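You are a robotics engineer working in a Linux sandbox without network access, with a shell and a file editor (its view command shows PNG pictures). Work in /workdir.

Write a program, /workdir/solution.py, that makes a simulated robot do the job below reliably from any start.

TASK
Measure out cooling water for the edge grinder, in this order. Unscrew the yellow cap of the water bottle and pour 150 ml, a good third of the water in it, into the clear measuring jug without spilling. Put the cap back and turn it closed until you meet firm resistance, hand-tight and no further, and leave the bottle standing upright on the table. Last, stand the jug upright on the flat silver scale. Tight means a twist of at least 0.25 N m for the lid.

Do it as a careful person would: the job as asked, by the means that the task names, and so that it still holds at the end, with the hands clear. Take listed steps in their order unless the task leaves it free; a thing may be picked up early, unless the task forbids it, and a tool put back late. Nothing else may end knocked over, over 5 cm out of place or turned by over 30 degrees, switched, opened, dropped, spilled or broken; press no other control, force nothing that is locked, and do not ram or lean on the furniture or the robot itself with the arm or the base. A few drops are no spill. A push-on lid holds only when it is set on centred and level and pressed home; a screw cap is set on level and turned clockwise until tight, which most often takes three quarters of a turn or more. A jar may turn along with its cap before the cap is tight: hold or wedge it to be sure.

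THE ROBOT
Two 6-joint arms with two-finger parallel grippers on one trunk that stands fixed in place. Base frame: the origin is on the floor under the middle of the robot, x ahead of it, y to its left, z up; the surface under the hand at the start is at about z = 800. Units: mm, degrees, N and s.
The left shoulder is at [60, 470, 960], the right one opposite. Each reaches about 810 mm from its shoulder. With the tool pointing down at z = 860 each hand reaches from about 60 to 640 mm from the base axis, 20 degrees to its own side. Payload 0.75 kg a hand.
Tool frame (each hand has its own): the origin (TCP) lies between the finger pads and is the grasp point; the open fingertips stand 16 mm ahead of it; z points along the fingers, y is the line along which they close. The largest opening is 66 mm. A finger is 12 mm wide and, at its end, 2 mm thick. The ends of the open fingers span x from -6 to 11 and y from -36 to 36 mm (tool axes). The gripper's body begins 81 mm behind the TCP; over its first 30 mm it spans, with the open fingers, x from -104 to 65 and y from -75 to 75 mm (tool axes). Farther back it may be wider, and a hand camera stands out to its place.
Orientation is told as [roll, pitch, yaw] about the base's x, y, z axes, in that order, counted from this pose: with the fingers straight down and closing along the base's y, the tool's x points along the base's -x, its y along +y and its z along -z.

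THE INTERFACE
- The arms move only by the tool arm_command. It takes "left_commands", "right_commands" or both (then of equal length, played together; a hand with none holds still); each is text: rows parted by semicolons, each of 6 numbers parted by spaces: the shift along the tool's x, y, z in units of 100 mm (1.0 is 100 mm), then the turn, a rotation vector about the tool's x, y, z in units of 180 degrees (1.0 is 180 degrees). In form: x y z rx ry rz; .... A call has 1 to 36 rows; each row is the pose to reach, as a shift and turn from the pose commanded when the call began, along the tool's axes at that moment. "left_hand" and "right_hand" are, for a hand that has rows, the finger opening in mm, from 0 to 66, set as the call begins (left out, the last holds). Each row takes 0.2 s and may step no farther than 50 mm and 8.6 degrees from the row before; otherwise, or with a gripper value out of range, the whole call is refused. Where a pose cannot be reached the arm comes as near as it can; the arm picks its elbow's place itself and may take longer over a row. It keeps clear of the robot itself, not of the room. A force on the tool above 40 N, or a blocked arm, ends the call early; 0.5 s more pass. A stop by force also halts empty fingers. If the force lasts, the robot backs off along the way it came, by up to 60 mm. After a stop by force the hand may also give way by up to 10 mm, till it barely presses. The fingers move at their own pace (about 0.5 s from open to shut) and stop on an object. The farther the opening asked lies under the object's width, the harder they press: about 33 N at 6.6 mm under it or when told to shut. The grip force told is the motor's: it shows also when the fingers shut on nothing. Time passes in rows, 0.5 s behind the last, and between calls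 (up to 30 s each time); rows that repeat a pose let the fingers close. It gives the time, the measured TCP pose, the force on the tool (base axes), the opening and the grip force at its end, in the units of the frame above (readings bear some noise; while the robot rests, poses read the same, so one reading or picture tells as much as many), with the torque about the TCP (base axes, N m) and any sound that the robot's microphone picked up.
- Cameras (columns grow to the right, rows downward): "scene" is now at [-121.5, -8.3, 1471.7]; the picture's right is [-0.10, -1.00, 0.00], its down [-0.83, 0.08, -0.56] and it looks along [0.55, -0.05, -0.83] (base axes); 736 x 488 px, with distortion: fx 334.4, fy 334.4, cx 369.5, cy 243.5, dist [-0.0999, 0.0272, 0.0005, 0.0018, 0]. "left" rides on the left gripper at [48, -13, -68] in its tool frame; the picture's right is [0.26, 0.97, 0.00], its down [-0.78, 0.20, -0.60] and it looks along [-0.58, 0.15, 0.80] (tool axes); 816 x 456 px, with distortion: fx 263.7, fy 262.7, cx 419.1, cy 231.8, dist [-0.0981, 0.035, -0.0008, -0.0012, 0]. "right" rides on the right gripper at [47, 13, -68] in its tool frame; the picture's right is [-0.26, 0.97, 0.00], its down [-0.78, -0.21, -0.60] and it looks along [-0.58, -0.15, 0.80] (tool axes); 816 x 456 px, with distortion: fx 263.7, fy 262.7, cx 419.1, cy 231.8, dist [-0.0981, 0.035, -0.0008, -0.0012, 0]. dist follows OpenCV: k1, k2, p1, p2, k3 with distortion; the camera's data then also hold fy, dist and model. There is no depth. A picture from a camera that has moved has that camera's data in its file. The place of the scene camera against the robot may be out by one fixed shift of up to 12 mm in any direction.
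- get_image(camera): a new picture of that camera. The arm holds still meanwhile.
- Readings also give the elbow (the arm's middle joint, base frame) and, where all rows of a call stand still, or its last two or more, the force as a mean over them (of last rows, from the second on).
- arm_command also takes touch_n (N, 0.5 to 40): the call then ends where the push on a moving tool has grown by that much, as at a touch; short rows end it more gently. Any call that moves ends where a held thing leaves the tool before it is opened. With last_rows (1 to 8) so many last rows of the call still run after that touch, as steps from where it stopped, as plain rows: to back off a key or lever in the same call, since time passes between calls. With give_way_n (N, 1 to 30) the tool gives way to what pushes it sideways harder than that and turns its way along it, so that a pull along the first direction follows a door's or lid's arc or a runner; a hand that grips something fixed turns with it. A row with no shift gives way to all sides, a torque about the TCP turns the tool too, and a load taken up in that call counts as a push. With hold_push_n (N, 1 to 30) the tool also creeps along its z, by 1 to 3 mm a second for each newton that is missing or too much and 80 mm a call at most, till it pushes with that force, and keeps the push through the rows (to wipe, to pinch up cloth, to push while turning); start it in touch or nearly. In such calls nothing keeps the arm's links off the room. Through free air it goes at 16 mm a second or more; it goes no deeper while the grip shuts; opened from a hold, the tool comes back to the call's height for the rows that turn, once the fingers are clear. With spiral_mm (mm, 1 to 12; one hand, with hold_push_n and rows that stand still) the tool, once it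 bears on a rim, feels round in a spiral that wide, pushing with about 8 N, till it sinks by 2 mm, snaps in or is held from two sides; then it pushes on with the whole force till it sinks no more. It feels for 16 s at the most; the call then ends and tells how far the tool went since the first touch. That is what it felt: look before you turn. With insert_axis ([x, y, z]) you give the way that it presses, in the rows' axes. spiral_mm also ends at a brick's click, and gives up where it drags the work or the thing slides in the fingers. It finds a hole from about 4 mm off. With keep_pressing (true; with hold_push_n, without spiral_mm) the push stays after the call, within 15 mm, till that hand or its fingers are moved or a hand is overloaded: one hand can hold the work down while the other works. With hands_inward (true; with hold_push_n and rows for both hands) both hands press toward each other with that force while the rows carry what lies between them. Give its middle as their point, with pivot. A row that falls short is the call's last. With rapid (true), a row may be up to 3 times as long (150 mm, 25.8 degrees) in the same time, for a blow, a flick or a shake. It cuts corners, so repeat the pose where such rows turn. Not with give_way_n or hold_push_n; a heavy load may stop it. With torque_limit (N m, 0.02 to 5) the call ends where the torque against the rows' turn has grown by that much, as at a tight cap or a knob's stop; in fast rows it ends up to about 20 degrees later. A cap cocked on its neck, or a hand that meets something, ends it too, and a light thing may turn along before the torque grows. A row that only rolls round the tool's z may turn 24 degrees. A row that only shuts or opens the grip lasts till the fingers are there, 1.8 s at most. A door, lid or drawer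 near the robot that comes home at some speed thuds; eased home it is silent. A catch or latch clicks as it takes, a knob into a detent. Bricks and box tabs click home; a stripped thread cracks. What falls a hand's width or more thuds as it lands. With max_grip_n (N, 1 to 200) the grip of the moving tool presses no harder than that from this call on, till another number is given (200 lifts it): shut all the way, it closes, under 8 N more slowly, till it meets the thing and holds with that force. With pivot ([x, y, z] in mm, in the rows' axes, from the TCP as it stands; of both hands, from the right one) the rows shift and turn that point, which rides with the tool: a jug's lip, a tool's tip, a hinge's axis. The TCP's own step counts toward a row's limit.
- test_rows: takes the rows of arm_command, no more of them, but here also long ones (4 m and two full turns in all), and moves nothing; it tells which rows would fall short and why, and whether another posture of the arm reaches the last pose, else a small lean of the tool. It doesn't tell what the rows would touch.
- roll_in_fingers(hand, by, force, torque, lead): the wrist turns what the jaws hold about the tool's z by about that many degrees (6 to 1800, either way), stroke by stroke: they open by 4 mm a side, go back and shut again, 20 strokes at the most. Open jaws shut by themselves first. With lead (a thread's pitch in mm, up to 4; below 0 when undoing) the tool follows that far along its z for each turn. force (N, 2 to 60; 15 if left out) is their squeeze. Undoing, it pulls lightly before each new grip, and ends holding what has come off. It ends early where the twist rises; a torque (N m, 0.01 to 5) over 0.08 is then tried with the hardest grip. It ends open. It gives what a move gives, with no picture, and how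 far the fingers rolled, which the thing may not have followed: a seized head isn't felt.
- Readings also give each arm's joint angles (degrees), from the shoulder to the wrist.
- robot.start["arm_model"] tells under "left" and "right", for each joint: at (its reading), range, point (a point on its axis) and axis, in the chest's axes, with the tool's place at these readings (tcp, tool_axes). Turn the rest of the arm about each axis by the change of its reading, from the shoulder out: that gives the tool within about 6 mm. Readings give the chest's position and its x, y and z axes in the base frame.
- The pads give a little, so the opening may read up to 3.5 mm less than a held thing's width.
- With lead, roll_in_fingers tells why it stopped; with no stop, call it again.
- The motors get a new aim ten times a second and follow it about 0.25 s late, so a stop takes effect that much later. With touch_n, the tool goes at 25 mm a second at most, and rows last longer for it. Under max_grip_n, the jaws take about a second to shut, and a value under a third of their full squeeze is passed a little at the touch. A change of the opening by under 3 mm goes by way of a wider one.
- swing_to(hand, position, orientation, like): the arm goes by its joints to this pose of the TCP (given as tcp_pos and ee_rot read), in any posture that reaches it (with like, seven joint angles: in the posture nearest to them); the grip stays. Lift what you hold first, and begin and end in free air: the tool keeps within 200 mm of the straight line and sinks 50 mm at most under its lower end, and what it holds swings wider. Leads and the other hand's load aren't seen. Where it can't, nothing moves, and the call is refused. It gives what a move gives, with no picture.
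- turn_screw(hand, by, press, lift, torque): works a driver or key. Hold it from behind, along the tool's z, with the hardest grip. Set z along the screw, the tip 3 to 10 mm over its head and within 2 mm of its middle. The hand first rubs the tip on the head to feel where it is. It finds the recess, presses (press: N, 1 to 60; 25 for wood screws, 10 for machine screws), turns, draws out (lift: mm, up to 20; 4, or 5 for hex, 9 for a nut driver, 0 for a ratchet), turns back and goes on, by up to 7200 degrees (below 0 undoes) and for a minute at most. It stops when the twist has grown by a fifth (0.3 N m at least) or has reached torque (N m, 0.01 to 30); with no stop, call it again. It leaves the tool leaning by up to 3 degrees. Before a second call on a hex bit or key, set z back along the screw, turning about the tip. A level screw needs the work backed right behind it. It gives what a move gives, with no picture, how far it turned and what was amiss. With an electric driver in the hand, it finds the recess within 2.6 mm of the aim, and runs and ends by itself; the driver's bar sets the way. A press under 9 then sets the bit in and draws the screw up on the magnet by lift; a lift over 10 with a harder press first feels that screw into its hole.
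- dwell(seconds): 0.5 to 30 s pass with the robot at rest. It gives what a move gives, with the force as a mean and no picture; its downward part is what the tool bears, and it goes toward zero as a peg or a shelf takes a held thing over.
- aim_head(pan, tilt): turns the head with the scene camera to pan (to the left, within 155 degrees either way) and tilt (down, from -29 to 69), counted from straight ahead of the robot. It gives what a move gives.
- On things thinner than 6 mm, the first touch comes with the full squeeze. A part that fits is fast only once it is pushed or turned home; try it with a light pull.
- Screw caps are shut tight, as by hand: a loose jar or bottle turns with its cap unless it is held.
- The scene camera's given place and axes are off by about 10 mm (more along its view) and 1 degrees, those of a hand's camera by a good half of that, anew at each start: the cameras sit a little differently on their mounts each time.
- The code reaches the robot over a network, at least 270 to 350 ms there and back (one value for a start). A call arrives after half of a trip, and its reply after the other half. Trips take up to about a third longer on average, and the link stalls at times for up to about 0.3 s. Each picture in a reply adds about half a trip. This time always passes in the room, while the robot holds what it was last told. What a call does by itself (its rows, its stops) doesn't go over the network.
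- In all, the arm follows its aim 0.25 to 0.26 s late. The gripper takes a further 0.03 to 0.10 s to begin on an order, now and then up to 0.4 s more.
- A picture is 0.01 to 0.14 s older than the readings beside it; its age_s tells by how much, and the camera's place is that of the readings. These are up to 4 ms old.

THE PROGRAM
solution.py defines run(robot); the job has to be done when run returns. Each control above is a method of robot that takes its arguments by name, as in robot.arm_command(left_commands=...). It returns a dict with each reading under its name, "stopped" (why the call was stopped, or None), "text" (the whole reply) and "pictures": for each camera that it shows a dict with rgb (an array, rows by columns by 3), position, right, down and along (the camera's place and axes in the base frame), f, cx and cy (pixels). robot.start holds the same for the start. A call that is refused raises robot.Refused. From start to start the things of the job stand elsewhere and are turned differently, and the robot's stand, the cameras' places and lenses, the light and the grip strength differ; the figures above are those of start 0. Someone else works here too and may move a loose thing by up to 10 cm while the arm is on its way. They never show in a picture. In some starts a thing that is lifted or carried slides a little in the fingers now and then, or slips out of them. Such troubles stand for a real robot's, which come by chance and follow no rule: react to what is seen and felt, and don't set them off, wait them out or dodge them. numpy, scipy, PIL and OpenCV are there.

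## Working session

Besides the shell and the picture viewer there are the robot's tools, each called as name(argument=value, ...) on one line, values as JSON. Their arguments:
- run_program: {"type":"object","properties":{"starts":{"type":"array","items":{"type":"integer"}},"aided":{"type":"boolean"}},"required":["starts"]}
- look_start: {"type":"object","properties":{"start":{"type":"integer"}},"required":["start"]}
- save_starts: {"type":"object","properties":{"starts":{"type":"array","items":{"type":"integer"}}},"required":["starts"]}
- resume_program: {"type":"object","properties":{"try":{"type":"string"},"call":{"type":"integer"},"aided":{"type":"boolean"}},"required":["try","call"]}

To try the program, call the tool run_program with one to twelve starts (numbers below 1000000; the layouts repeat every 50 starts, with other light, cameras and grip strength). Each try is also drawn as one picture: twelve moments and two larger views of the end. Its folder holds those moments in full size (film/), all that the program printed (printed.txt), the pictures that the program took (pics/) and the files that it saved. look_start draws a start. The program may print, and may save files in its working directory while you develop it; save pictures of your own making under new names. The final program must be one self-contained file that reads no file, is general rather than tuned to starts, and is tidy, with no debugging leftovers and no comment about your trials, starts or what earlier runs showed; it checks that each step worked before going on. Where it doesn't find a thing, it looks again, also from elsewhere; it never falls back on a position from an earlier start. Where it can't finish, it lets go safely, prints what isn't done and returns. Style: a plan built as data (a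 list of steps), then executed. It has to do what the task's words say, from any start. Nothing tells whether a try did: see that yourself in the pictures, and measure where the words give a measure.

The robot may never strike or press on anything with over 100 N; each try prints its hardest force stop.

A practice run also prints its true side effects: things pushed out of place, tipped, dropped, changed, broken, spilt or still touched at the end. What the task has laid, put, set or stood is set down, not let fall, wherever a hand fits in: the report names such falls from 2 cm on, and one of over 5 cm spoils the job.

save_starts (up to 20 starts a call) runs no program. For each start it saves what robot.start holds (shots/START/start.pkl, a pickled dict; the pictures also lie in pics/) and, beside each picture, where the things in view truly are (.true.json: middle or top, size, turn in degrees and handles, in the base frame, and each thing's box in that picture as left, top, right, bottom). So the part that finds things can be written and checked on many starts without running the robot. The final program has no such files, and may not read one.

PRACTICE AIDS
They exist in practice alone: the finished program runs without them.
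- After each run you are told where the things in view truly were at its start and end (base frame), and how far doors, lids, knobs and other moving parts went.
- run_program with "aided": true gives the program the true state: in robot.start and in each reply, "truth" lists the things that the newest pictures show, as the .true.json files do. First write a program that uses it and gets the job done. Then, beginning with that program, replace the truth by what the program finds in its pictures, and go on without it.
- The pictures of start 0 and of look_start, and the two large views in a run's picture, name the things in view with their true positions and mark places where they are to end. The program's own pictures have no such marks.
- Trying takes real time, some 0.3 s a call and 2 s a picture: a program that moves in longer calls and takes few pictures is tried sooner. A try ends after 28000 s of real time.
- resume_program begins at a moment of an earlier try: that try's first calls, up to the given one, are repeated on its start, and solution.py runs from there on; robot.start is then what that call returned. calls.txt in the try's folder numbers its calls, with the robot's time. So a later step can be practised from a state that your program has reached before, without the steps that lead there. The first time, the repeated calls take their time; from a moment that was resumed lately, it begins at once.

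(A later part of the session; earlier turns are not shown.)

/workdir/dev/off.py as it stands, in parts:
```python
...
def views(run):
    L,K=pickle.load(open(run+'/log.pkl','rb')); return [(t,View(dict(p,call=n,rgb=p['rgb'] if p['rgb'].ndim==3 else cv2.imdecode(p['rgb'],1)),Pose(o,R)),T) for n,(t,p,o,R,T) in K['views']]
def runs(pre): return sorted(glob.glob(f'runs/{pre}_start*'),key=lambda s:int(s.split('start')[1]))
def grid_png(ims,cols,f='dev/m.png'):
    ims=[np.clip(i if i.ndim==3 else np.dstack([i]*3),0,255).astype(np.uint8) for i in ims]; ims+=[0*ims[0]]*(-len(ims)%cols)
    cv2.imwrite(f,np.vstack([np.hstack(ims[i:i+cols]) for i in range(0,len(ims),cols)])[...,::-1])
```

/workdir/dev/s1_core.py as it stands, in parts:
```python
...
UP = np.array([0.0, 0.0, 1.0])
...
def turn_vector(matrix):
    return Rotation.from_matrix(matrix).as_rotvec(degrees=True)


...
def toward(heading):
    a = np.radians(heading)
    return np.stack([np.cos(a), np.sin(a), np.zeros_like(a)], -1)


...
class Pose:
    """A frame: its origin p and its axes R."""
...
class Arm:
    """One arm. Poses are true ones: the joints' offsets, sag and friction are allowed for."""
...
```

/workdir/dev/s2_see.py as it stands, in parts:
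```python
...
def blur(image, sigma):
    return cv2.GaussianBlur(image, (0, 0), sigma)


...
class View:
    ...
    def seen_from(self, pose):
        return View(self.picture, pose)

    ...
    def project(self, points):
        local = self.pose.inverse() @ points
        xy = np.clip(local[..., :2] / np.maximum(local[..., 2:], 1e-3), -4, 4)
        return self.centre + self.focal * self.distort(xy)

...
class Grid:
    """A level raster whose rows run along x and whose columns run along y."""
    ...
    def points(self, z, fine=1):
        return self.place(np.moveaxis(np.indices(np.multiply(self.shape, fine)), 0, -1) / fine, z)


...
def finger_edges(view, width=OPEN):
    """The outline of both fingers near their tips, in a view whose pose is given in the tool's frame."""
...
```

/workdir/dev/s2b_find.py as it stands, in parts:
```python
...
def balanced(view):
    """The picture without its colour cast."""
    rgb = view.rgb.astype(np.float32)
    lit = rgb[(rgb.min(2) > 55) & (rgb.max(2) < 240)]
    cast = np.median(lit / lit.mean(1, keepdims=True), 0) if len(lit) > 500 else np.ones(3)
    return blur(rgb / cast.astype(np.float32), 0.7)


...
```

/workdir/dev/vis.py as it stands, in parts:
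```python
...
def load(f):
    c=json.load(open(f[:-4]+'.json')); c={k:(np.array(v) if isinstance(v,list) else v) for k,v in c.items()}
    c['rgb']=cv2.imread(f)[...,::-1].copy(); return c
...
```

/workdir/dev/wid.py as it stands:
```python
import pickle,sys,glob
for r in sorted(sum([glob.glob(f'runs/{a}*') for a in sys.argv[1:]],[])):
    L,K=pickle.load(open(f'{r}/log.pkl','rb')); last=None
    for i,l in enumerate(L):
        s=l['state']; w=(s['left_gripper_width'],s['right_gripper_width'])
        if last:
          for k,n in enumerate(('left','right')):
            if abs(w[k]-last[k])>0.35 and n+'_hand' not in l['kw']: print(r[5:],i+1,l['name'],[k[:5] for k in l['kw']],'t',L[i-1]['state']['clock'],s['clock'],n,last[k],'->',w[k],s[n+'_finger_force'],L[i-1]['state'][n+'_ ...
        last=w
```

```bash
cd /workdir && sed -n 431,840p dev/s3_job.py
```

```text
        raise Trouble("the fingers missed the cap")


def regrip_cap(job, roll):
    arm = job.right
    arm.grip(46)
    arm.screw(roll - arm.roll)
    seen = fit_yellow(arm.look(), job.neck, RING_AND_CAP, [3, 3, 0.5])
    if not seen:
        raise Trouble("the cap is not to be seen on the bottle")
    job.neck_shift = at_height(seen.p - job.bottle.p, job.neck_shift[2])
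    arm.settle(over_bottle(job, CAP_GRASP, roll))
    arm.grip(0)
    if not holds_cap(arm):
        raise Trouble("the fingers missed the cap")


def unscrew_cap(job):
    arm = job.right
    if job.cap_hold:
        return
    present_bottle(job)
    grip_cap(job, STROKE)
    for _ in range(4):
        arm.screw(-20, THREAD_PITCH, degrees=3)
        arm.screw(20 - 2 * STROKE, THREAD_PITCH)
        seat, before = arm.target, job.bottle.inverse() @ arm.pose.p
        tell(arm, 'unscrewed'); note('seat', job.neck.inverse() @ arm.pose.p)
        arm.draw_back(15, mm=2)
        if holds_cap(arm) and (job.bottle.inverse() @ arm.pose.p)[2] > before[2] + 8:
            job.cap_hold = CAP_IN_HAND
            arm.draw_back(35)
            note_cap(job, arm.look()); truth('lid')
            job.rest(arm)
            return
        arm.grip(46)
        arm.move(seat, mm=3)
        regrip_cap(job, STROKE)
    raise Trouble("the cap does not come off")


def note_cap(job, view):
    """See how the cap sits in the right fingers now."""
    seen = holds_cap(job.right) and fit_yellow(view.seen_from(job.right.mount), job.cap_hold, CAP, [4, 0.5, 4])
    if not seen:
        raise Trouble("the cap is not to be seen in the fingers")
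    job.cap_hold = seen


def cap_on_neck(job):
    """Where the held cap's edge is, counted from its place on the closed bottle."""
    return job.right.pose @ job.cap_hold @ CAP_EDGE - job.neck @ CAP_EDGE


def set_cap_on(job):
    """Line the held cap up with the ring on the bottle's neck, and lower it until it sits on the thread."""
    arm = job.right

    def cap_at(height, aside):
        pose = over_bottle(job, CAP_GRASP, -STROKE)
        return pose.shifted(job.neck @ (CAP_EDGE + height * UP) + aside - pose @ job.cap_hold @ CAP_EDGE)

    arm.sweep(over_bottle(job, MOUTH + 65, 0, 35))
    sight_neck(job, [(40, 0), (32, -STROKE)], 35)
    arm.move(cap_at(28, np.zeros(3)), mm=6)
    for aside in [np.zeros(3), *(2.2 * toward(np.array([0.0, 180, 60, 240, 120, 300])))]:
        note_cap(job, arm.look())
        arm.move(cap_at(15, aside), mm=4)
        arm.settle(cap_at(15, aside), mm=0.6)
        note('above', cap_on_neck(job)); arm.look(); truth('water bottle', 'lid')
        arm.move(arm.target @ Pose([0, 0, 15]), mm=1.5)
        note('on', cap_on_neck(job)); tell(arm); tell(job.left); arm.look(); truth('water bottle', 'lid')
        if cap_on_neck(job)[2] < (ON_THREAD + ON_MOUTH) / 2:
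            job.cap_hold = None
            return
        arm.draw_back(18, mm=4)
    raise Trouble("the cap does not go onto the neck")


def twist(job):
    """The torque between cap and bottle, as both wrists feel it."""
    return (job.right.moment[2] - job.left.moment[2]) / 2


def tighten_cap(job):
    """Turn the cap on in small steps, until it resists firmly or the fingers slip on it."""
    arm, twists = job.right, []
    while len(twists) < 110:
        if arm.roll > STROKE:
            regrip_cap(job, -60)
        arm.screw(4 if twists and twists[-1] > 0.15 else 8, THREAD_PITCH, degrees=4)
        twists.append(twist(job))
        note('twist', arm.roll, arm.joints[5] - arm.goal[5], arm.moment[2], job.left.moment[2], (job.neck.inverse() @ arm.pose.p))
        if len(twists) >= 4 and min(twists[-4:]) > LEAST_TWIST or min(twists[-2:]) > LEAST_TWIST and twists[-1] > FIRM_TWIST:
            return
    raise Trouble("the cap does not get tight")


def close_bottle(job):
    """Screw the cap on. One that is on the neck from a try that went wrong is first taken off again."""
    arm = job.right
    unscrew_cap(job)
    present_bottle(job)
    set_cap_on(job)
    arm.screw(0.75 * THREAD_TURN, THREAD_PITCH)
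    tighten_cap(job)
    arm.grip(CAP_OPENING)
    arm.draw_back(50)
    seen = fit_yellow(arm.look(), job.neck, RING_AND_CAP, [4, 4, 2], least=0.5); truth('water bottle', 'lid')
    job.rest(arm)
    if not seen:
        raise Trouble("the cap is not to be seen sitting level on the bottle")


# ---------------------------------------------------------------- pouring

WAITING_TILT, BRIM_TILT, POURING_TILT = 64.0, 76.0, 85.3


def pouring_way(job):
    """The bottle's pose over the jug as a function of its tilt, from the side that leaves the most room."""
    def way(heading, side, height):
        def bottle_at(tilt):
            axes = about_z(heading) @ turn([-side * tilt, 0, 0])
            back = np.interp(tilt, [0, 45, 60], [155, 45, 22])
            above = np.interp(tilt, [0, 45, 60, 68, 85], [165, 130, 62, 42, 28])
            lip = rim + (height + above) * UP - back * toward(heading + 90 * side)
            return Pose(lip - axes @ [0, side * MOUTH_RADIUS, MOUTH], axes)
        return bottle_at

    options, rim = [], job.jug.p + JUG_HEIGHT * UP
    to_jug = (rim - job.left.shoulder)[:2]
    load, around = placed(BOTTLE_BALLS, job.bottle_hold), job.obstacles(job.left, bottle=None, other=None)
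    for side, veer, height in product((1, -1), (0, 15, -15, 30, -30), (0, 12, 25)):
        bottle_at = way(heading_of(to_jug) - side * np.degrees(np.arcsin(135 / norm(to_jug))) + veer, side, height)
        poses = [job.holding(bottle_at(tilt)) for tilt in (0, 15, 30, 45, 55, 62, 68, 76, 88)]
        spare = room(job.left, poses, around, job.left.width, load)
        stretch = max(0, 80 - job.left.solve(poses[0])[2])
        options.append((min(spare, 14) - 0.1 * abs(veer) - 0.15 * (height + stretch) + 2 * side, spare, bottle_at))
        options[-1][2].dbg = side, veer, height
    _, spare, bottle_at = max(options, key=lambda option: option[0])
    note('pour way', bottle_at.dbg, spare)
    if spare < 3:
        raise Trouble("there is no room to pour")
    return bottle_at


def tilt_bottle(job, bottle_at, start, end, degrees):
    tilts = np.linspace(start, end, int(abs(end - start) / degrees) + 2)[1:]
    job.left.follow([job.holding(bottle_at(tilt)) for tilt in tilts])


def bottle_tilt(job):
    return angle_between(UP, job.bottle.R[:, 2])


def bring_mouth_over_jug(job, bottle_at):
    """Tilt the bottle, short of pouring. Gives whether it is still well held and the jug still under its mouth."""
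    for start, end, degrees in ((0, 45, 2.5), (45, WAITING_TILT, 1.5)):
        tilt_bottle(job, bottle_at, start, end, degrees)
        if not (note_hold(job) and check_jug(job)):
            return False
    return True


def let_water_run(job, bottle_at):
    """Tilt the bottle as far as leaves the rest of its water standing level with the lip, and let it run out."""
    arm, tilt = job.left, POURING_TILT - 1
    tilt_bottle(job, bottle_at, WAITING_TILT, BRIM_TILT, 1)
    arm.load = FULL_WEIGHT - NEWTON_PER_ML * WANTED_ML / 2
    tilt_bottle(job, bottle_at, BRIM_TILT, tilt, 0.3)
    note_hold(job)
    held = 0
    for _ in range(8):
        missing = POURING_TILT - bottle_tilt(job)
        if missing > 0.15:
            tilt_bottle(job, bottle_at, tilt, tilt + 0.9 * missing, 0.3)
            tilt, held = tilt + 0.9 * missing, 0
        elif held < 2:
            arm.wait(3.5)
            held += 1
        note('tilt', tilt, bottle_tilt(job), angle_between(UP, -arm.pose.R[:, 0]))
    job.tilt_reached = bottle_tilt(job)
    note_hold(job); note('TILT', job.tilt_reached, bottle_tilt(job), angle_between(UP, -arm.pose.R[:, 0])); job.look(); truth('water bottle')


def pour_water(job):
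    for _ in range(5):
        if job.tilt_reached > POURING_TILT - 0.3:
            return
        take_bottle(job)
        check_jug(job)
        bottle_at = pouring_way(job)
        carry_bottle(job, bottle_at(0))
        try:
            if job.hold_is_good and bring_mouth_over_jug(job, bottle_at):
                let_water_run(job, bottle_at)
        finally:
            if holds_bottle(job.left):
                tilt_bottle(job, bottle_at, bottle_tilt(job), 0, 2.5)
    raise Trouble("the bottle could not be tilted over the jug")


# ---------------------------------------------------------------- the jug

RIM_OPENING, JUG_LIFT, JUG_WEIGHT = 40.0, 28.0, 3.1
JUG_SWING = np.array([9.0, -7.0, 0.0])  # how the pinch shifts the jug's base: ahead of the fingers, and across them


class Leg:
    """One carry of the jug, pinched by its wall: the hand's poses from coming in to having left."""

    def __init__(self, arm, jug, place, dip, side, veer, end_veer):
        def pinch(base, veer):
            heading = about_z(heading_of(base - arm.shoulder) + 5 * side + veer)
            return Pose(base + heading @ [np.interp(dip, [40, 90], [19, 0]), 53 * side, JUG_HEIGHT - 20],
                        heading @ turn([-4 * side, 0, 0]) @ tool_axes(0, dip))

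        self.arm, self.take = arm, pinch(jug.p, veer)
        self.hold = self.take.inverse() @ jug.shifted(about_z(heading_of(self.take.R[:, 1]) - 90) @ (JUG_SWING * [1, side, 1]))
        self.put = pinch(place, end_veer)
        self.put = self.put.shifted(place - (self.put @ self.hold).p)
        self.from_handle = abs(heading_of(jug.inverse() @ self.take.p))
        top = max(jug.p[2], place[2]) + JUG_LIFT
        self.lifted, self.over = self.take.shifted((top - jug.p[2]) * UP), self.put.shifted((top - place[2]) * UP)
        self.before, self.after = self.take.shifted(60 * UP), self.put.shifted(60 * UP)
        self.merit = 0.5 * dip - 0.1 * (abs(veer) + abs(end_veer))
        self.dbg = arm.name, dip, side, veer, end_veer, place

    def balls(self):
        """The room that the arm and the jug take up on their way."""
        carried = [self.take, self.lifted, *self.lifted.line_to(self.over, 35, 20), self.put]
        return np.vstack([taken_up(self.arm, [self.before, self.after], RIM_OPENING),
                          taken_up(self.arm, carried, RIM_OPENING, placed(JUG_BALLS[::2], self.hold))])


def aloof(pose):
    """A pose of the hand well clear of the jug, from which it can come straight to the given one."""
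    return Pose(pose.p + 60 * UP - 60 * toward(heading_of(-np.cross(pose.R[:, 1], -UP))), pose.R)


def possible_legs(job, arm, jug, place, end_veers, **instead):
    """The ways in which an arm can carry the jug to a place, the best first."""
    legs = [Leg(arm, jug, place, *choice) for choice in product((75, 60, 50, 42), (1, -1), range(-60, 61, 12), end_veers)]
    around = job.obstacles(arm, jug=None, other=None, **instead)
    for leg in sorted(legs, key=lambda leg: -leg.merit):
        poses = [leg.before, leg.after, aloof(leg.before), aloof(leg.after), leg.take, leg.put]
        if (45 < leg.from_handle < 130 and all(arm.slack(pose) > 0 for pose in poses)
                and gap(arm.balls(arm.solve(leg.take), RIM_OPENING), placed(HANDLE_BALLS, jug)) > 8
                and gap(leg.balls(), around) > 10):
            yield leg


def plan_legs(job, **instead):
    """The carries that bring the jug onto the scale: one if a hand reaches that far, else two by way of the table."""
    pan = job.scale @ PAN

    def onto_pan(jug, arms):
        legs = (next(possible_legs(job, arm, jug, pan + short * unit(at_height(arm.shoulder - pan, 0)), (0, 25, -25), **instead), None)
                for short in (0, 20) for arm in arms)
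        return max(filter(None, legs), key=lambda leg: leg.merit - 0.4 * norm((leg.put @ leg.hold).p - pan), default=None)

    direct = onto_pan(job.jug, job.arms)
    if direct:
        return [direct]
    for place in job.free_places(JUG_BASE, at_height(pan, TABLE) + [-40, 170, 0])[:8]:
        for arm in job.arms:
            for first in islice(possible_legs(job, arm, job.jug, place, (0, 30, -30), **instead), 6):
                second = onto_pan(first.put @ first.hold, [job.right])
                if second:
                    return [first, second]
    return []


def holds_jug(arm):
    return 0.8 < arm.width < 16


def set_jug_down(job, put):
    arm = job.leg.arm
    set_down(arm, put)
    arm.look(); truth('measuring jug')
    job.jug, job.leg = put @ job.leg.hold, None
    arm.grip(RIM_OPENING)
    above = put.shifted(60 * UP)
    arm.move(above, aloof(above), mm=8)
    job.rest(arm)


def carry_jug(job, leg):
    """Carry the jug one leg, unless it is no longer where the leg begins."""
    arm = leg.arm
    note('leg', leg.dbg)
    arm.sweep(aloof(leg.before), RIM_OPENING)
    arm.move(leg.before, mm=10)
    if not jug_is_at(job.jug, [job.look(2), arm.look()]):
        arm.move(aloof(leg.before))
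        job.rest(arm)
        return
    arm.move(leg.take, mm=6)
    arm.grip(0)
    tell(arm, 'pinch'); arm.look(); truth('measuring jug')
    if not holds_jug(arm):
        raise Trouble("the fingers missed the jug's wall")
    job.leg, arm.load = leg, JUG_WEIGHT
    arm.move(leg.lifted, mm=4)
    tell(arm, 'lifted')
    arm.move(leg.over, mm=10, degrees=3)
    tell(arm, 'over'); arm.look(); truth('measuring jug')
    set_jug_down(job, leg.put)


def stand_jug(job):
    check_jug(job)
    for _ in range(5):
        if job.jug.p[2] < TABLE + 5:
            job.scale = find_scale(job.look()) or job.scale
        elif norm(job.jug.p - job.scale @ PAN) < 35:
            return
        legs = plan_legs(job)
        if not legs:
            raise Trouble("no hand can bring the jug to the scale")
        carry_jug(job, legs[0])
        job.jug = look_for_jug(job, job.right, job.jug.p, [job.look(2)]); truth('measuring jug')
        job.rest(job.right)
    raise Trouble("the jug did not get onto the scale")


# ---------------------------------------------------------------- the plan

def withdraw(job, arm, opening=None):
    """Open a hand where it is, and take it straight up and away."""
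    arm.load = 0.0
    if opening:
        arm.grip(opening)
    if arm.target.p[2] < 1150:
        arm.move(arm.target.shifted(max(45, 1085 - arm.target.p[2]) * UP), mm=8)
    job.rest(arm)


def recover(job):
    """After trouble: find out what is still held, put the jug down, and bring free hands out of the way."""
    leg = job.leg
    if leg:
        put, over = min((leg.take, leg.lifted), (leg.put, leg.over), key=lambda end: norm(end[0].p - leg.arm.pose.p))
        if holds_jug(leg.arm):
            leg.arm.move(over, mm=8, degrees=3)
            set_jug_down(job, put)
        else:
            job.jug, job.leg = Pose(at_height(leg.arm.pose.p, put.p[2]), leg.arm.pose.R) @ leg.hold, None
    if not holds_cap(job.right):
        job.cap_hold = None
    withdraw(job, job.right, None if job.cap_hold else 46)
    if not (job.bottle_hold and holds_bottle(job.left)):
        job.bottle_hold = None
        withdraw(job, job.left, OPEN if abs(job.left.pose.R[2, 2]) < 0.3 else RIM_OPENING)


def let_go(job):
    """Put down what is still held: the bottle, and the cap on a free place of the table."""
    if job.bottle_hold:
        set_bottle_down(job)
    if job.cap_hold:
        arm, around = job.right, job.obstacles(job.right)
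        poses = (Pose(place + 16 * UP, tool_axes(heading_of(place - arm.shoulder), 90)) for place in job.free_places(40, RESTS["right"].p))
        pose = next((pose for pose in poses if room(arm, [pose, pose.shifted(200 * UP)], around) > 15), None)
        if pose:
            arm.sweep(pose.shifted(250 * UP))
            arm.move(pose.shifted(25 * UP), mm=12)
            arm.move(pose, mm=3)
            withdraw(job, arm, CAP_OPENING)


PLAN = [
    ("find the things", find_things),
    ("take the bottle", take_bottle),
    ("unscrew the cap", unscrew_cap),
    ("pour 150 ml into the jug", pour_water),
    ("screw the cap back on", close_bottle),
    ("stand the bottle on the table", stand_bottle),
    ("stand the jug on the scale", stand_jug),
]


def attempt(job, *steps):
    """Do steps in turn. Gives whether they all worked."""
    try:
        for step in steps:
            step(job)
    except (Trouble, job.robot.Refused) as trouble:
        print(f"Trouble: {trouble}."); note('TROUBLE', trouble)
        job.look(); job.left.look(); job.right.look(); truth('water bottle', 'lid', 'measuring jug')
        return False
    return True


def run(robot):
    job = Job(robot)
    for number, (_, step) in enumerate(PLAN):
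        if not (attempt(job, step) or attempt(job, recover, step) or attempt(job, recover, step)):
            attempt(job, recover, let_go)
            print("Not done: " + "; ".join(name for name, _ in PLAN[number:]) + ".")
            return
```

```bash
cd /workdir && cat dev/t32.py dev/off.py; cat runs/015_start18/n.txt | cut -c1-220 | head -90
```

```text
exec(open('dev/off.py').read())
V=views('runs/013_start1')
ims=[]
for t,v,T in V:
    c=v.picture['call']
    if t=='right' and 97<c<157:
        u=v.project(np.array([354.,-90,818])).astype(int)
        g=Grid((330,-135),(380,-45),0.4); px=v.project(g.points(818)).astype(np.float32)
        im=cv2.remap(v.rgb,px[...,0],px[...,1],cv2.INTER_CUBIC)[::-1,::-1].copy()
        cv2.putText(im,str(c),(2,14),0,0.5,(255,255,0),1); ims.append(im)
grid_png(ims,6)
import pickle,glob,sys,time
for f in ['dev/s1_core.py','dev/s2_see.py']+sorted(glob.glob('dev/s2b_*.py'))+glob.glob('dev/s3_job.py'): exec(compile(open(f).read(),f,'exec'))
np.set_printoptions(precision=1,suppress=True,linewidth=200)
def note(*a): pass
def views(run):
    L,K=pickle.load(open(run+'/log.pkl','rb')); return [(t,View(dict(p,call=n,rgb=p['rgb'] if p['rgb'].ndim==3 else cv2.imdecode(p['rgb'],1)),Pose(o,R)),T) for n,(t,p,o,R,T) in K['views']]
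def runs(pre): return sorted(glob.glob(f'runs/{pre}_start*'),key=lambda s:int(s.split('start')[1]))
def grid_png(ims,cols,f='dev/m.png'):
    ims=[np.clip(i if i.ndim==3 else np.dstack([i]*3),0,255).astype(np.uint8) for i in ims]; ims+=[0*ims[0]]*(-len(ims)%cols)
    cv2.imwrite(f,np.vstack([np.hstack(ims[i:i+cols]) for i in range(0,len(ims),cols)])[...,::-1])
[0 0] == find the things
[31 63] calib [  7.7  -6.2 -15.8  -0.1   0.3   1.3] [-1.8 -0.4  0.6  3.4  2.4 -3.4 -0.   0.3  0.5  0.2 -0.1 -0. ] [ 0.4  0.3 -0.6  1.2 -0.3  1.5 -0.1 -0.6  0.3 -0.  -0.1  0. ] rms 0.59 8
[31 63]   scale 0.75 0.68
[32 63]   yellow 5 [326.  255.7 800. ] moved [ 0.8  0.1 -0. ] share 1.0
[32 63] found [326.  255.7 800. ] [339.5 118.5 800. ] -171.0 20.71 [ 388.6 -135.1  818. ] 450
[32 63] == take the bottle
[33 63]   yellow 5 [326.1 255.6 800. ] moved [ 1.  -0.1 -0. ] share 1.0
[33 63] side -10.0 35.15
[35 70]   yellow 5 [326.9 253.9 796.8] moved [ 0.9 -1.7 -3.2] share 0.81
[37 73]   yellow 5 [326.1 255.5 800. ] moved [ 0.9 -0.1 -0. ] share 1.0
[37 73] side -10.0 35.07
[39 76]   yellow 5 [326.8 253.3 796.8] moved [ 0.6 -2.2 -3.2] share 0.83
[41 79]   yellow 5 [326.1 255.6 800. ] moved [ 1.  0. -0.] share 0.98
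[41 79] side -10.0 35.16
[43 82]   yellow 5 [327.  253.2 796.9] moved [ 1.  -2.4 -3.1] share 0.85
[45 86]   yellow 5 [326.1 255.6 800. ] moved [ 1. -0. -0.] share 1.0
[45 86] side -10.0 35.15
[47 89]   yellow 5 [327.  253.4 797. ] moved [ 1.  -2.2 -3. ] share 0.81
[49 92]   yellow 5 [325.9 255.5 800. ] moved [ 0.8  0.  -0. ] share 0.98
[49 92] side -10.0 35.16
[51 95]   yellow 5 [327.  253.8 796.9] moved [ 1.1 -1.8 -3.1] share 0.79
[53 98]   yellow 5 [326.1 255.5 800. ] moved [ 1.  -0.1 -0. ] share 0.98
[53 98] side -10.0 35.09
[55 102]   yellow 5 [327.2 253.6 797.1] moved [ 1.1 -1.9 -2.9] share 0.79
[58 109]   yellow 5 [322.1 255.9 797. ] moved [-5.   2.3 -0.1] share 0.58
[60 109]   jug at [-0.6  0.   0. ] -171.0 score 9.47
[63 120] grip left [330.4 249.5 900.5] err [ 1.3 -1.9  0.5] [-0.2 -0.3 -0.3] q [ 26.  28. 159. -23. -97.  -3.] F [-3.1 -0.6  0.1] [-0.27, -0.34, 0.12] w 56.1 33.0
[65 124]   label [-2.6  2.5 -1.   0.  -1.1 -0.6] share 0.85
[65 124]   TRUE water bottle [336.0, 255.0, 1009.0] 135.0 0 [902.0, 1115.0]
[65 124] TROUBLE the bottle could not be taken
[68 124]   TRUE water bottle [336.0, 255.0, 1008.0] 135.0 0 [902.0, 1115.0]
[68 124]   TRUE lid [336.0, 255.0, 1112.0] 135.0 0 [1105.0, 1119.0]
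[68 124]   TRUE measuring jug [330.0, 112.0, 872.0] -172.0 0 [800.0, 945.0]
[69 129] == take the bottle
[69 129] == unscrew the cap
[69 129] carry 1090.0 32.91 0
[72 138]   label [-2.7  2.4 -1.   0.  -1.3 -0.4] share 0.92
[72 138] station left [ 268.6 -144.2  992.7] err [-0.3  0.3 -4.6] [ 0.2 -0.1 -0.2] q [ 71.  33.  95.   0. -36.  -1.] F [-2.1  3.8 -7.7] [-0.28, -0.06, 0.05] w 56.4 32.5
[72 138]   TRUE water bottle [266.0, -140.0, 1000.0] 113.0 2 [892.0, 1107.0]
[75 146]   yellow 5 [ 266.4 -135.2  892.4] moved [-4.1  4.8 -4.6] share 0.83
[75 146] neck shift [-4.1  4.8 -4.6] [-4.4  4.6 -3.1] axis [-0.4  0.1 57.3]
[77 152]   yellow 5 [ 265.2 -135.6  896.2] moved [-1.4 -0.2  1.3] share 0.96
[77 152] neck shift [-5.8  4.4 -1.8] [-5.2  4.4 -1.1] axis [-0.4  0.2 57.3]
[83 165] cap right [ 264.  -134.6 1111.2] err [-0.2  0.3  0.5] [ 0.2 -0.   0.1] q [ 59.   7.  71.  -0. 101. 162.] F [-1.9 -2.8 -0.4] [0.36, -0.35, -0.02] w 30.3 32.5
[86 177] unscrewed right [ 263.4 -134.4 1116. ] err [-0.8  0.5  2.6] [ 0.5 -0.2  0.1] q [  59.    7.   70.   -0.  102. -158.] F [-0.6  1.5  0.5] [-0.26, 0.05, -0.05] w 30.3 33.3
[86 177] seat [ -0.3   0.  217.3]
[89 183]   yellow 3 [  0.3  -0.4 213.3] moved [ 0.3 -0.8  0.3] share 0.88
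[89 183]   TRUE lid [266.0, -141.0, 1160.0] 73.0 0 [1154.0, 1167.0]
[91 195] == pour 150 ml into the jug
[93 195]   jug at [0. 0. 0.] -168.0 score 9.14
[93 195] pour way (1, -30, 12) 16.18
[93 195] carry 1036.49 27.37 0
[95 203]   label [-2.7  2.1 -1.1  0.  -1.6 -0.2] share 0.93
[97 209]   label [-1.   2.  -2.   0.  -0.3 -0.4] share 0.85
[99 209]   jug at [0.  0.6 0. ] -171.0 score 6.92
[101 216]   label [-2.   1.7 -1.4 -0.  -1.1  0.1] share 0.9
[103 216]   jug at [-0.6  0.   0. ] -171.0 score 7.08
[106 230]   label [-0.9  1.7 -2.1 -0.  -0.3  0. ] share 0.87
[107 234] tilt 85.37 85.26 85.3
[108 238] tilt 85.37 85.36 85.4
[109 242] tilt 85.37 85.27 85.31
[109 242] tilt 85.37 85.27 85.31
[109 242] tilt 85.37 85.27 85.31
[109 242] tilt 85.37 85.27 85.31
[109 242] tilt 85.37 85.27 85.31
[109 242] tilt 85.37 85.27 85.31
[110 242]   label [-1.7  1.8 -1.7 -0.  -1.   0.1] share 0.87
[110 242] TILT 85.27 85.21 85.31
[111 242]   TRUE water bottle [220.0, 139.0, 990.0] 81.0 85 [947.0, 1033.0]
[113 253] == screw the cap back on
[113 253] carry 1037.55 27.42 0
[115 259]   label [-2.5  2.2 -1.3  0.  -1.5 -0.4] share 0.92
[115 259] station left [ 269.7 -146.5  998.9] err [-0.1 -1.5  0.7] [-0.3 -0.1  0.1] q [ 71.  32.  94.   1. -36.  -0.] F [-0.9 -0.7 -5.1] [-0.17, 0.01, 0.06] w 56.1 32.8
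[115 259]   TRUE water bottle [267.0, -141.0, 1006.0] 113.0 1 [899.0, 1113.0]
[118 267]   yellow 2 [ 265.6 -138.1  899.6] moved [ 0.1  0.3 -1.9] share 0.67
[118 267] neck shift [-5.1  4.7 -3.1] [-5.4  4.7 -1.1] axis [ 0.2  0.8 57.3]
[120 274]   yellow 2 [ 265.2 -138.1  899.2] moved [-0.5  0.3 -3.1] share 0.62
[120 274] neck shift [-5.8  5.1 -4.2] [-5.4  4.8 -1.1] axis [ 0.2  0.9 57.3]
[122 277]   yellow 3 [  0.2  -0.4 213.4] moved [-0.1 -0.   0.1] share 0.83
[124 281] above [-0.1  0.  14.9]
[125 281]   TRUE water bottle [268.0, -141.0, 1008.0] 113.0 0 [901.0, 1115.0]
[125 281]   TRUE lid [269.0, -142.0, 1127.0] 73.0 1 [1120.0, 1134.0]
[126 285] on [0.4 0.2 2.9]
[126 285]  right [ 266.  -135.3 1119.1] err [-0.4 -0.2  2.9] [ 0.6 -0.3  0.2] q [  59.    8.   68.   -0.  104. -159.] F [-2.2 -2.3 -5.6] [0.47, -0.23, -0.03] w 30.3 32.7
[126 285]  left [ 270.4 -146.3 1001.3] err [ 0.6 -1.3  3.1] [-0.2 -0.4 -0. ] q [ 71.  32.  94.   0. -36.  -1.] F [-0.6 -3.  -3.8] [0.03, 0.0, 0.08] w 56.1 33.2
[127 285]   TRUE water bottle [268.0, -141.0, 1008.0] 113.0 1 [901.0, 1115.0]
[127 285]   TRUE lid [268.0, -142.0, 1115.0] 73.0 0 [1108.0, 1121.0]
[129 294] twist 50.55 -0.25 0.1 -0.07 [  0.2  -0.4 213.7]
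[130 296] twist 58.55 0.05 0.13 -0.05 [  0.1  -0.4 213.6]
[131 298] twist 66.55 -0.05 0.11 -0.03 [ -0.1  -0.2 213.5]
```

```bash
cd /workdir && cat > dev/disp.py <<'E'
exec(open('dev/off.py').read())
ims=[]
for pre in sys.argv[1:]:
  for r in runs(pre):
    V=views(r)
    L,K=pickle.load(open(r+'/log.pkl','rb'))
    j=pickle.loads(K['job'][-1][1][1])[0]; sc=Pose(*j['scale'][1:])
    sel=[v for t,v,T in V if t=='right'][-1:]+[v for t,v,T in V if t=='scene'][-1:]
    for v in sel:
        g=Grid((-112,-45),(-62,45),0.4); P=g.points(0); px=v.project(sc@P).astype(np.float32)
        im=cv2.remap(v.rgb,px[...,0],px[...,1],cv2.INTER_CUBIC)[::-1,::-1].copy()
        cv2.putText(im,r[5:],(2,14),0,0.5,(255,255,0),1); ims.append(im)
grid_png(ims,6)
E
python3 dev/disp.py 015; for r in runs/015_*; do echo $r; grep -E "calib|TILT|\] on |TROUBLE" $r/n.txt | cut -c1-250; grep twist $r/n.txt | tail -7 | cut -c1-100; done
```

```text
runs/015_start0
[31 67] calib [ 2.5 11.1 -5.5  0.4  0.2 -1. ] [ 0.6 -0.2  0.5  0.7 -2.3 -0.8 -0.6  0.   0.6  0.2 -0.   0. ] [-0.4  0.3 -0.2 -0.9  1.7  4.7 -0.2  0.1  0.3  0.  -0.1  0. ] rms 0.48 8
[87 218] TILT 85.25 85.09 84.75
[106 265] on [ 0.1 -0.3  3.2]
[112 280] twist 74.54 -0.14 0.1 -0.09 [  0.8   0.  213.4]
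[113 282] twist 82.54 -0.14 0.08 -0.04 [  1.   -0.3 213.4]
[114 284] twist 90.54 -0.54 0.19 -0.11 [  1.   -0.5 213.2]
[115 286] twist 98.54 -1.14 0.3 -0.18 [  0.9  -0.5 213.1]
[116 288] twist 102.54 -1.44 0.44 -0.36 [  0.9  -0.5 213.1]
[117 290] twist 106.54 -1.44 0.38 -0.32 [  0.8  -0.6 213. ]
[118 292] twist 110.54 -1.74 0.58 -0.42 [  0.7  -0.4 213.1]
runs/015_start11
[31 65] calib [16.4 -6.9  4.9  0.4 -0.9 -0.3] [ 2.1  0.2  0.2 -5.3 -2.   1.1 -0.4 -0.4  0.4  0.1 -0.1  0. ] [-0.   0.6 -0.9 -0.7  1.1 -2.1 -0.4  0.  -0.  -0.2 -0.1 -0. ] rms 0.58 8
[91 231] TILT 85.8 85.88 85.51
[110 278] on [ 0.2 -0.5  3.1]
[116 293] twist 74.65 -0.05 0.06 -0.04 [  0.8   0.6 213.8]
[117 295] twist 82.65 -0.45 0.07 -0.01 [  1.    0.5 213.7]
[118 297] twist 90.65 -0.95 0.24 -0.11 [  1.    0.4 213.6]
[119 299] twist 94.65 -1.05 0.29 -0.24 [  1.2   0.3 213.6]
[120 300] twist 98.65 -1.25 0.28 -0.27 [  1.3   0.5 213.9]
[121 302] twist 102.65 -1.75 0.43 -0.31 [  1.2   0.6 213.9]
[122 304] twist 106.65 -1.85 0.54 -0.39 [  1.1   0.6 213.9]
runs/015_start16
[31 65] calib [ 5.1 -9.5 -7.4  0.  -0.4 -1.1] [ 1.4  0.2 -0.  -2.1 -0.9  0.6 -0.3 -0.4  0.2  0.1 -0.1  0. ] [-0.6 -0.2  0.7  0.4  1.3 -0.3 -0.4 -0.   0.2  0.1 -0.1 -0. ] rms 0.49 8
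[86 215] TILT 85.19 85.25 84.78
[105 261] on [0.4 0.  2.6]
[111 276] twist 74.78 -0.28 0.06 -0.03 [ -1.3  -0.7 213. ]
[112 279] twist 82.78 -0.48 0.06 -0.07 [ -1.5  -0.6 212.9]
[113 281] twist 90.78 -0.98 0.22 -0.18 [ -1.6  -0.6 213. ]
[114 283] twist 94.78 -0.88 0.25 -0.25 [ -1.5  -0.5 212.9]
[115 284] twist 98.78 -1.38 0.33 -0.26 [ -1.4  -0.4 212.8]
[116 286] twist 102.78 -1.68 0.42 -0.34 [ -1.5  -0.2 212.8]
[117 288] twist 106.78 -1.88 0.49 -0.38 [ -1.6  -0.6 212.8]
runs/015_start18
[31 63] calib [  7.7  -6.2 -15.8  -0.1   0.3   1.3] [-1.8 -0.4  0.6  3.4  2.4 -3.4 -0.   0.3  0.5  0.2 -0.1 -0. ] [ 0.4  0.3 -0.6  1.2 -0.3  1.5 -0.1 -0.6  0.3 -0.  -0.1  0. ] rms 0.59 8
[65 124] TROUBLE the bottle could not be taken
[110 242] TILT 85.27 85.21 85.31
[126 285] on [0.4 0.2 2.9]
[132 300] twist 74.55 -0.45 0.04 -0.02 [ -0.1  -0.4 213.5]
[133 302] twist 82.55 -0.05 0.14 -0.02 [ -0.2  -0.2 213.5]
[134 304] twist 90.55 -0.95 0.18 -0.16 [ -0.3  -0.1 213.4]
[135 306] twist 94.55 -1.25 0.33 -0.19 [ -0.3  -0.1 213.4]
[136 308] twist 98.55 -1.15 0.39 -0.23 [ -0.5  -0.3 213.1]
[137 310] twist 102.55 -1.75 0.41 -0.33 [ -0.7  -0.4 213.1]
[138 312] twist 106.55 -2.05 0.51 -0.41 [ -0.2  -0.4 213. ]
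runs/015_start3
[31 64] calib [-11.5   4.6  12.7  -0.9   0.   -0.2] [ 1.5 -0.7  1.6 -4.2 -2.3  0.2 -0.4 -0.5  0.1  0.3 -0.1  0. ] [-0.4  0.8 -1.1  0.9  2.   2.6 -0.3  0.   0.  -0.1 -0.1  0. ] rms 0.69 8
[89 216] TILT 85.37 85.5 84.9
[107 260] on [ 1.  -0.8  3.9]
[112 273] twist 66.67 0.03 0.06 -0.04 [  0.9   0.7 218.5]
[113 275] twist 74.67 -0.17 0.12 0.0 [  1.    0.5 218.4]
[114 277] twist 82.67 -0.27 0.12 -0.03 [  0.9   0.6 218.2]
[115 279] twist 90.67 -0.97 0.23 -0.17 [  1.    0.5 218.4]
[116 281] twist 94.67 -0.97 0.33 -0.25 [  1.    0.3 218.3]
[117 283] twist 98.67 -1.57 0.35 -0.32 [  1.    0.3 218.3]
[118 285] twist 102.67 -1.47 0.47 -0.36 [  1.1   0.4 218.2]
```

View /workdir/dev/m.png

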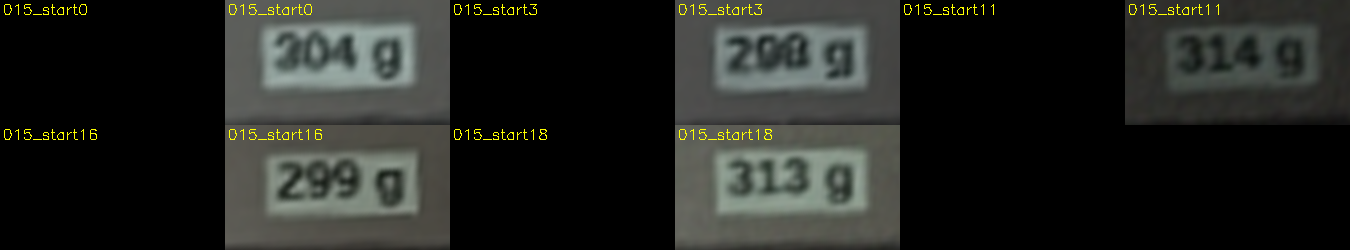

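```bash
cd /workdir; cat > dev/t40.py <<'E'
exec(open('dev/off.py').read())
ims=[]
for r in runs('015'):
    V=views(r); L,K=pickle.load(open(r+'/log.pkl','rb'))
    j,la,ra=pickle.loads(K['job'][1][1][1])
    import json
    T={t['name']:t for t in L[3]['truth']+L[4]['truth']}
    T=V[1][2]
    print(r,'bottle',j['stand'][1],T['water bottle']['centre'],'scale',j['scale'][1],[t['centre'] for n,t in T.items() if 'scale' in n])
    jt=T['measuring jug']; print('   jug',j['jug'][1],np.array(jt['centre'])-15.5*toward(float(jt['yaw'])))
    for nm,a in(('left',la),('right',ra)):
        m=Pose(*a['mount'][1:]); nom=Arm(None,dict(L[0]['state'],stops=0),nm).mount
        print('   ',nm,m.p-nom.p,turn_vector(m.R@nom.R.T).round(2))
        v=[v for t,v,_ in V if t==nm][1].seen_from(m)
        p,n=finger_edges(v); im=cv2.resize(v.rgb,None,fx=2,fy=2)
        for q in p: cv2.circle(im,tuple((q*2+.5).round().astype(int)),1,(255,0,0),-1)
        if r.endswith('18'): ims.append(im[300:912,200:1450])
    for l in open(r+'/n.txt'):
        if 'label' in l: print('     ',l.strip()); break
grid_png(ims,1)
E
python3 dev/t40.py; for r in runs/014_* runs/015_*; do echo $r; grep -m1 -A3 "side " $r/n.txt | cut -c1-150; done
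```

```text
runs/014_start0
[33 67] side 0.0 79.26
[35 74]   yellow 5 [450.  154.2 799.3] moved [-0.4 -0.5 -0.7] share 0.85 1
[39 81]   jug at [0.6 0.  0. ] -3.0 score 9.88
[40 81]   yellow 5 [446.5 155.9 799.3] moved [-3.5  1.6  0. ] share 0.75 1
runs/014_start16
[33 65] side 0.0 21.1
[35 73]   yellow 5 [480.3 147.6 799.4] moved [ 1.5 -0.5 -0.6] share 0.92 1
[39 80]   jug at [1.2 0.9 0. ] 3.0 score 11.41
[40 80]   yellow 5 [476.4 148.8 799.1] moved [-3.8  1.2 -0.3] share 0.58 1
runs/014_start18
[33 63] side -10.0 34.81
[35 70]   yellow 5 [327.4 253.2 796.9] moved [ 1.  -1.8 -3.1] share 0.77 1
[37 73]   yellow 5 [326.2 255.  800. ] moved [ 0.5 -0.2 -0. ] share 1.0 1
[37 73] side -10.0 34.76
runs/014_start3
[33 65] side 0.0 63.33
[35 72]   yellow 5 [347.  120.5 799.6] moved [ 0.4 -0.3 -0.4] share 1.0 1
[39 79]   jug at [0.9 1.2 0. ] -60.0 score 8.81
[40 79]   yellow 5 [346.9 120.7 803.1] moved [-0.1  0.3  3.5] share 0.6 1
runs/014_start9
[33 63] side -0.0 49.22
[35 71]   yellow 5 [503.9 205.2 800.6] moved [-1.2 -1.4  0.6] share 1.0 1
[39 78]   jug at [1.2 0.6 0. ] 0.0 score 6.77
[40 78]   yellow 5 [501.1 206.1 800.9] moved [-2.7  0.9  0.3] share 0.48 1
runs/015_start0
[33 67] side 0.0 79.4
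[35 74]   yellow 5 [451.3 152.9 798.9] moved [ 1.1 -1.7 -1.1] share 0.85
[38 82]   yellow 5 [447.2 154.1 799.3] moved [-4.2  1.2  0.3] share 0.67
[40 82]   jug at [0. 0. 0.] -3.0 score 9.83
runs/015_start11
[33 65] side 0.0 107.35
[35 74]   yellow 5 [326.2  18.7 800.7] moved [-0.2 -0.8  0.7] share 0.98
[38 81]   yellow 5 [325.2  19.2 802.9] moved [-0.9  0.5  2.2] share 0.4
[40 81]   jug at [ 0.6 -0.3  0. ] -21.0 score 5.57
runs/015_start16
[33 65] side -0.0 20.8
[35 72]   yellow 5 [480.2 146.9 798.9] moved [ 0.9 -1.2 -1.1] share 0.88
[38 79]   yellow 5 [476.2 148.1 799.1] moved [-4.   1.3  0.2] share 0.67
[40 79]   jug at [1.5 0.9 0. ] 3.0 score 11.21
runs/015_start18
[33 63] side -10.0 35.15
[35 70]   yellow 5 [326.9 253.9 796.8] moved [ 0.9 -1.7 -3.2] share 0.81
[37 73]   yellow 5 [326.1 255.5 800. ] moved [ 0.9 -0.1 -0. ] share 1.0
[37 73] side -10.0 35.07
runs/015_start3
[33 64] side 0.0 63.56
[35 72]   yellow 5 [347.4 120.5 799.9] moved [ 0.2 -0.1 -0.1] share 0.96
[38 79]   yellow 5 [347.9 120.  803.8] moved [ 0.5 -0.5  3.8] share 0.62
[40 79]   jug at [0.6 1.2 0. ] -60.0 score 8.97Traceback (most recent call last):
  File "/workdir/dev/t40.py", line 9, in <module>
    print(r,'bottle',j['stand'][1],T['water bottle']['centre'],'scale',j['scale'][1],[t['centre'] for n,t in T.items() if 'scale' in n])
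                                                                                      ~^^^^^^^^^^
KeyError: 'centre'
```

View /workdir/dev/m.png

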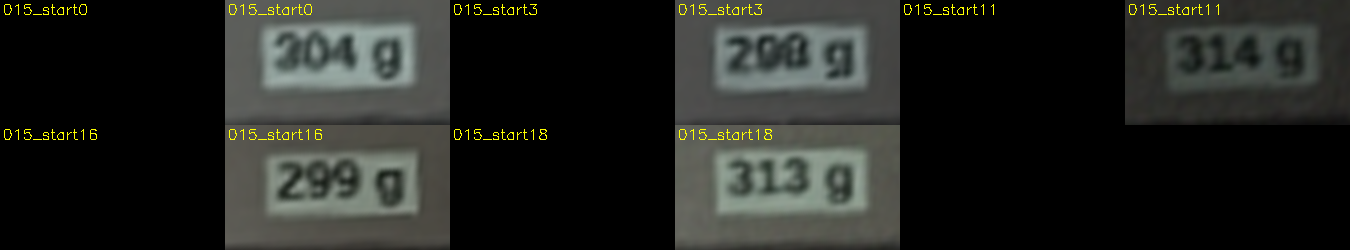

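```bash
cd /workdir && sed -i "s/\[t\['centre'\] for n,t in T.items() if 'scale' in n\]/[t.get('centre',t.get('top')) for n,t in T.items() if 'scale' in n]/" dev/t40.py && python3 dev/t40.py
```

```text
runs/015_start0 bottle [450.3 154.5 800. ] [448.0, 159.0, 906.0] scale [ 385.9 -195.1  818. ] [[408.0, -190.0, 818.0], [304.0, -245.0, 819.0], [390.0, -190.0, 809.0]]
   jug [459.5 -33.  800. ] [459.5 -30.  872. ]
    left [-3.  -3.1  0.2] [-0.9  0.3 -0.6]
    right [-1.5 -0.4 -0.8] [ 0.  -0.1  0.1]
      [46 100]   label [ 3.9  1.3 -1.3 -0.   0.2 -0.6] share 0.82
runs/015_start3 bottle [347.2 120.6 800. ] [347.0, 116.0, 906.0] scale [ 387.3 -188.2  818. ] [[408.0, -190.0, 818.0], [304.0, -245.0, 819.0], [390.0, -190.0, 809.0]]
   jug [505.4  69.9 800. ] [506.5  66.6 872. ]
    left [-2.3  4.8 -0.3] [ 0.3  0.  -0.8]
    right [7.7 2.5 1. ] [-0.2  0.1 -0.1]
      [45 95]   label [-0.1  0.9 -1.3  0.  -0.7 -0.9] share 0.92
runs/015_start11 bottle [326.3  19.5 800. ] [322.0, 18.0, 906.0] scale [ 390.5 -191.9  818. ] [[408.0, -190.0, 818.0], [304.0, -245.0, 819.0], [390.0, -190.0, 809.0]]
   jug [551.   23.4 800. ] [547.5  22.6 872. ]
    left [ 2.4 -2.9 -7.8] [ 0.4 -0.2 -0.4]
    right [ 2.  -8.3 -5.9] [-0.2 -0.1 -0. ]
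      [45 97]   label [-1.4  1.6 -0.6  0.  -1.2 -0.8] share 0.88
runs/015_start16 bottle [479.2 148.  800. ] [479.0, 151.0, 906.0] scale [ 385.8 -141.9  818. ] [[408.0, -140.0, 818.0], [304.0, -195.0, 819.0]]
   jug [441.5  23.1 800. ] [443.5  24.9 872. ]
    left [ 1.4 -2.4 -3.9] [-0.5  0.2 -0.6]
    right [-7.2 -4.4  5.3] [ 0.4 -0.2  0.2]
      [45 96]   label [ 0.5  0.9 -1.3  0.  -0.8 -0.4] share 0.8
runs/015_start18 bottle [326.  255.7 800. ] [332.0, 252.0, 906.0] scale [ 388.6 -135.1  818. ] [[408.0, -140.0, 818.0]]
   jug [339.5 118.5 800. ] [345.3 114.2 872. ]
    left [  7.3   1.1 -12.6] [ 0.4 -0.1 -0.2]
    right [-0.8  0.1 -2.1] [ 0.  -0.1  0.3]
      [65 124]   label [-2.6  2.5 -1.   0.  -1.1 -0.6] share 0.85
```

View /workdir/dev/m.png

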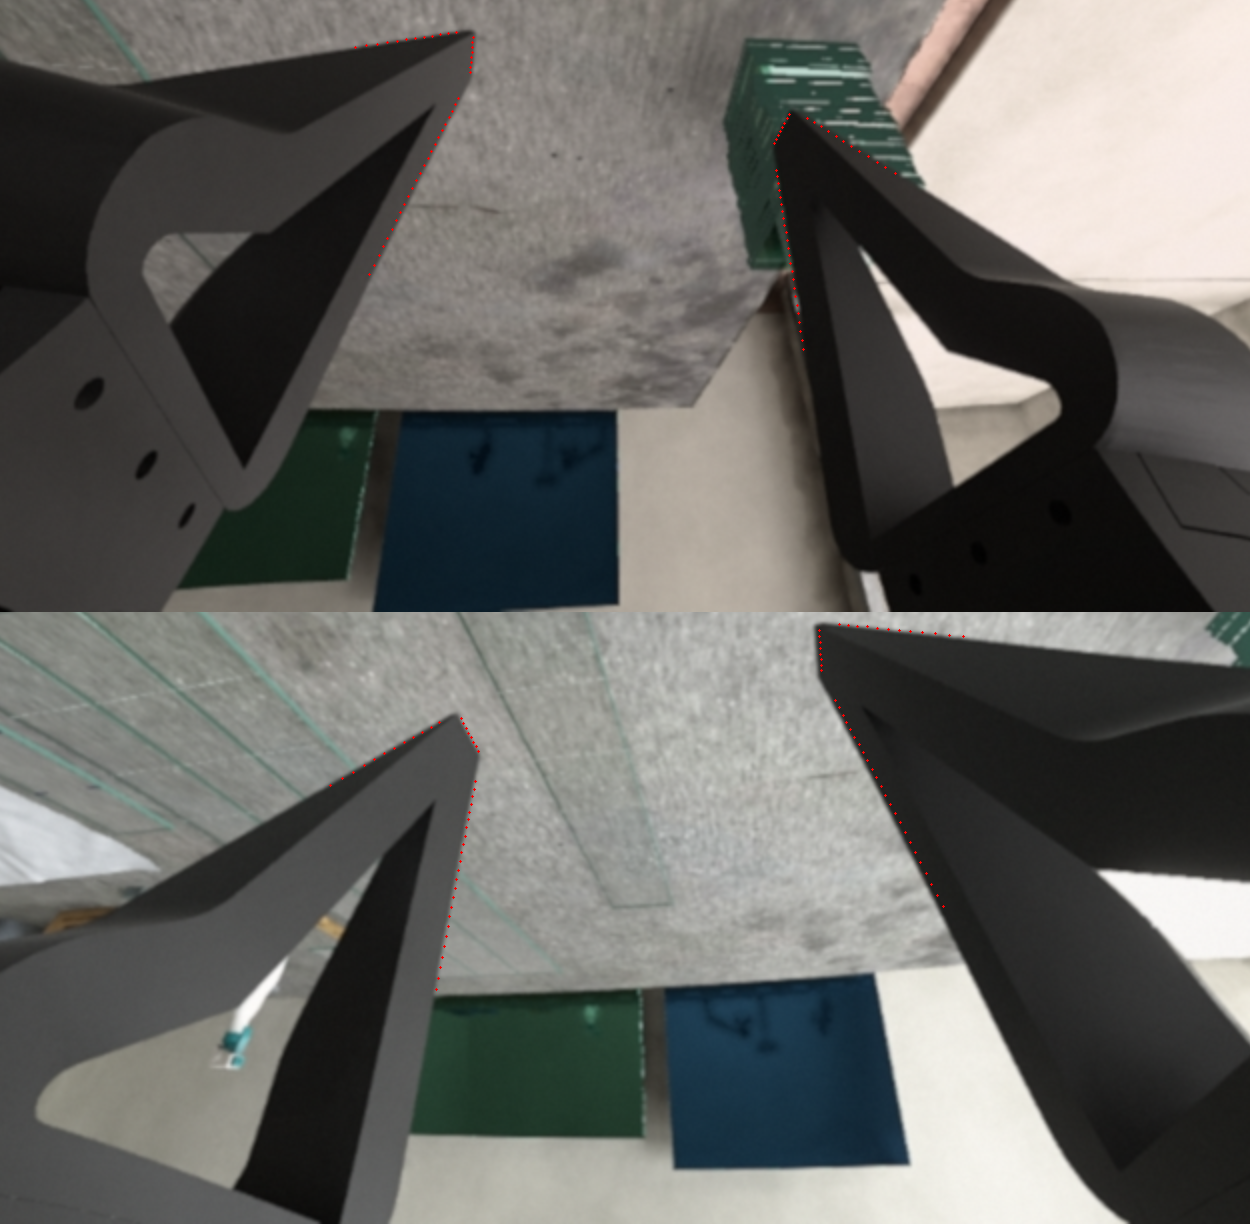

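```bash
cd /workdir && python3 dev/wid.py 015 | cut -c1-200 | head -30; cat > dev/t41.py <<'E'
exec(open('dev/off.py').read())
ims=[]
for r in runs('015'):
    V=views(r); L,K=pickle.load(open(r+'/log.pkl','rb'))
    J={n:(c,pickle.loads(d)[0]) for c,(n,d) in K['job']}
    c0=J['pour_water'][0]; c1,j=J['close_bottle']; jug=Pose(*j['jug'][1:]); c2=J['stand_bottle'][0]
    S=[v for t,v,_ in V if t=='scene']
    for v in ([v for v in S if v.picture['call']>c0][0],[v for v in S if v.picture['call']<=c1][-1],[v for v in S if v.picture['call']>c2][0]):
        u=v.project(jug.p+60*UP).astype(int); b=balanced(v)[u[1]-45:u[1]+45,u[0]-45:u[0]+45]
        ims.append(cv2.resize(b*140/np.median(b),None,fx=2.4,fy=2.4))
        t=blur(np.log(b[...,2]+4)-np.log(b[...,0]+4),1.2)
        ims.append(cv2.resize(128+600*(t-np.median(t)),None,fx=2.4,fy=2.4))
grid_png(ims,6)
E
python3 dev/t41.py
```

```text
(no output)
```

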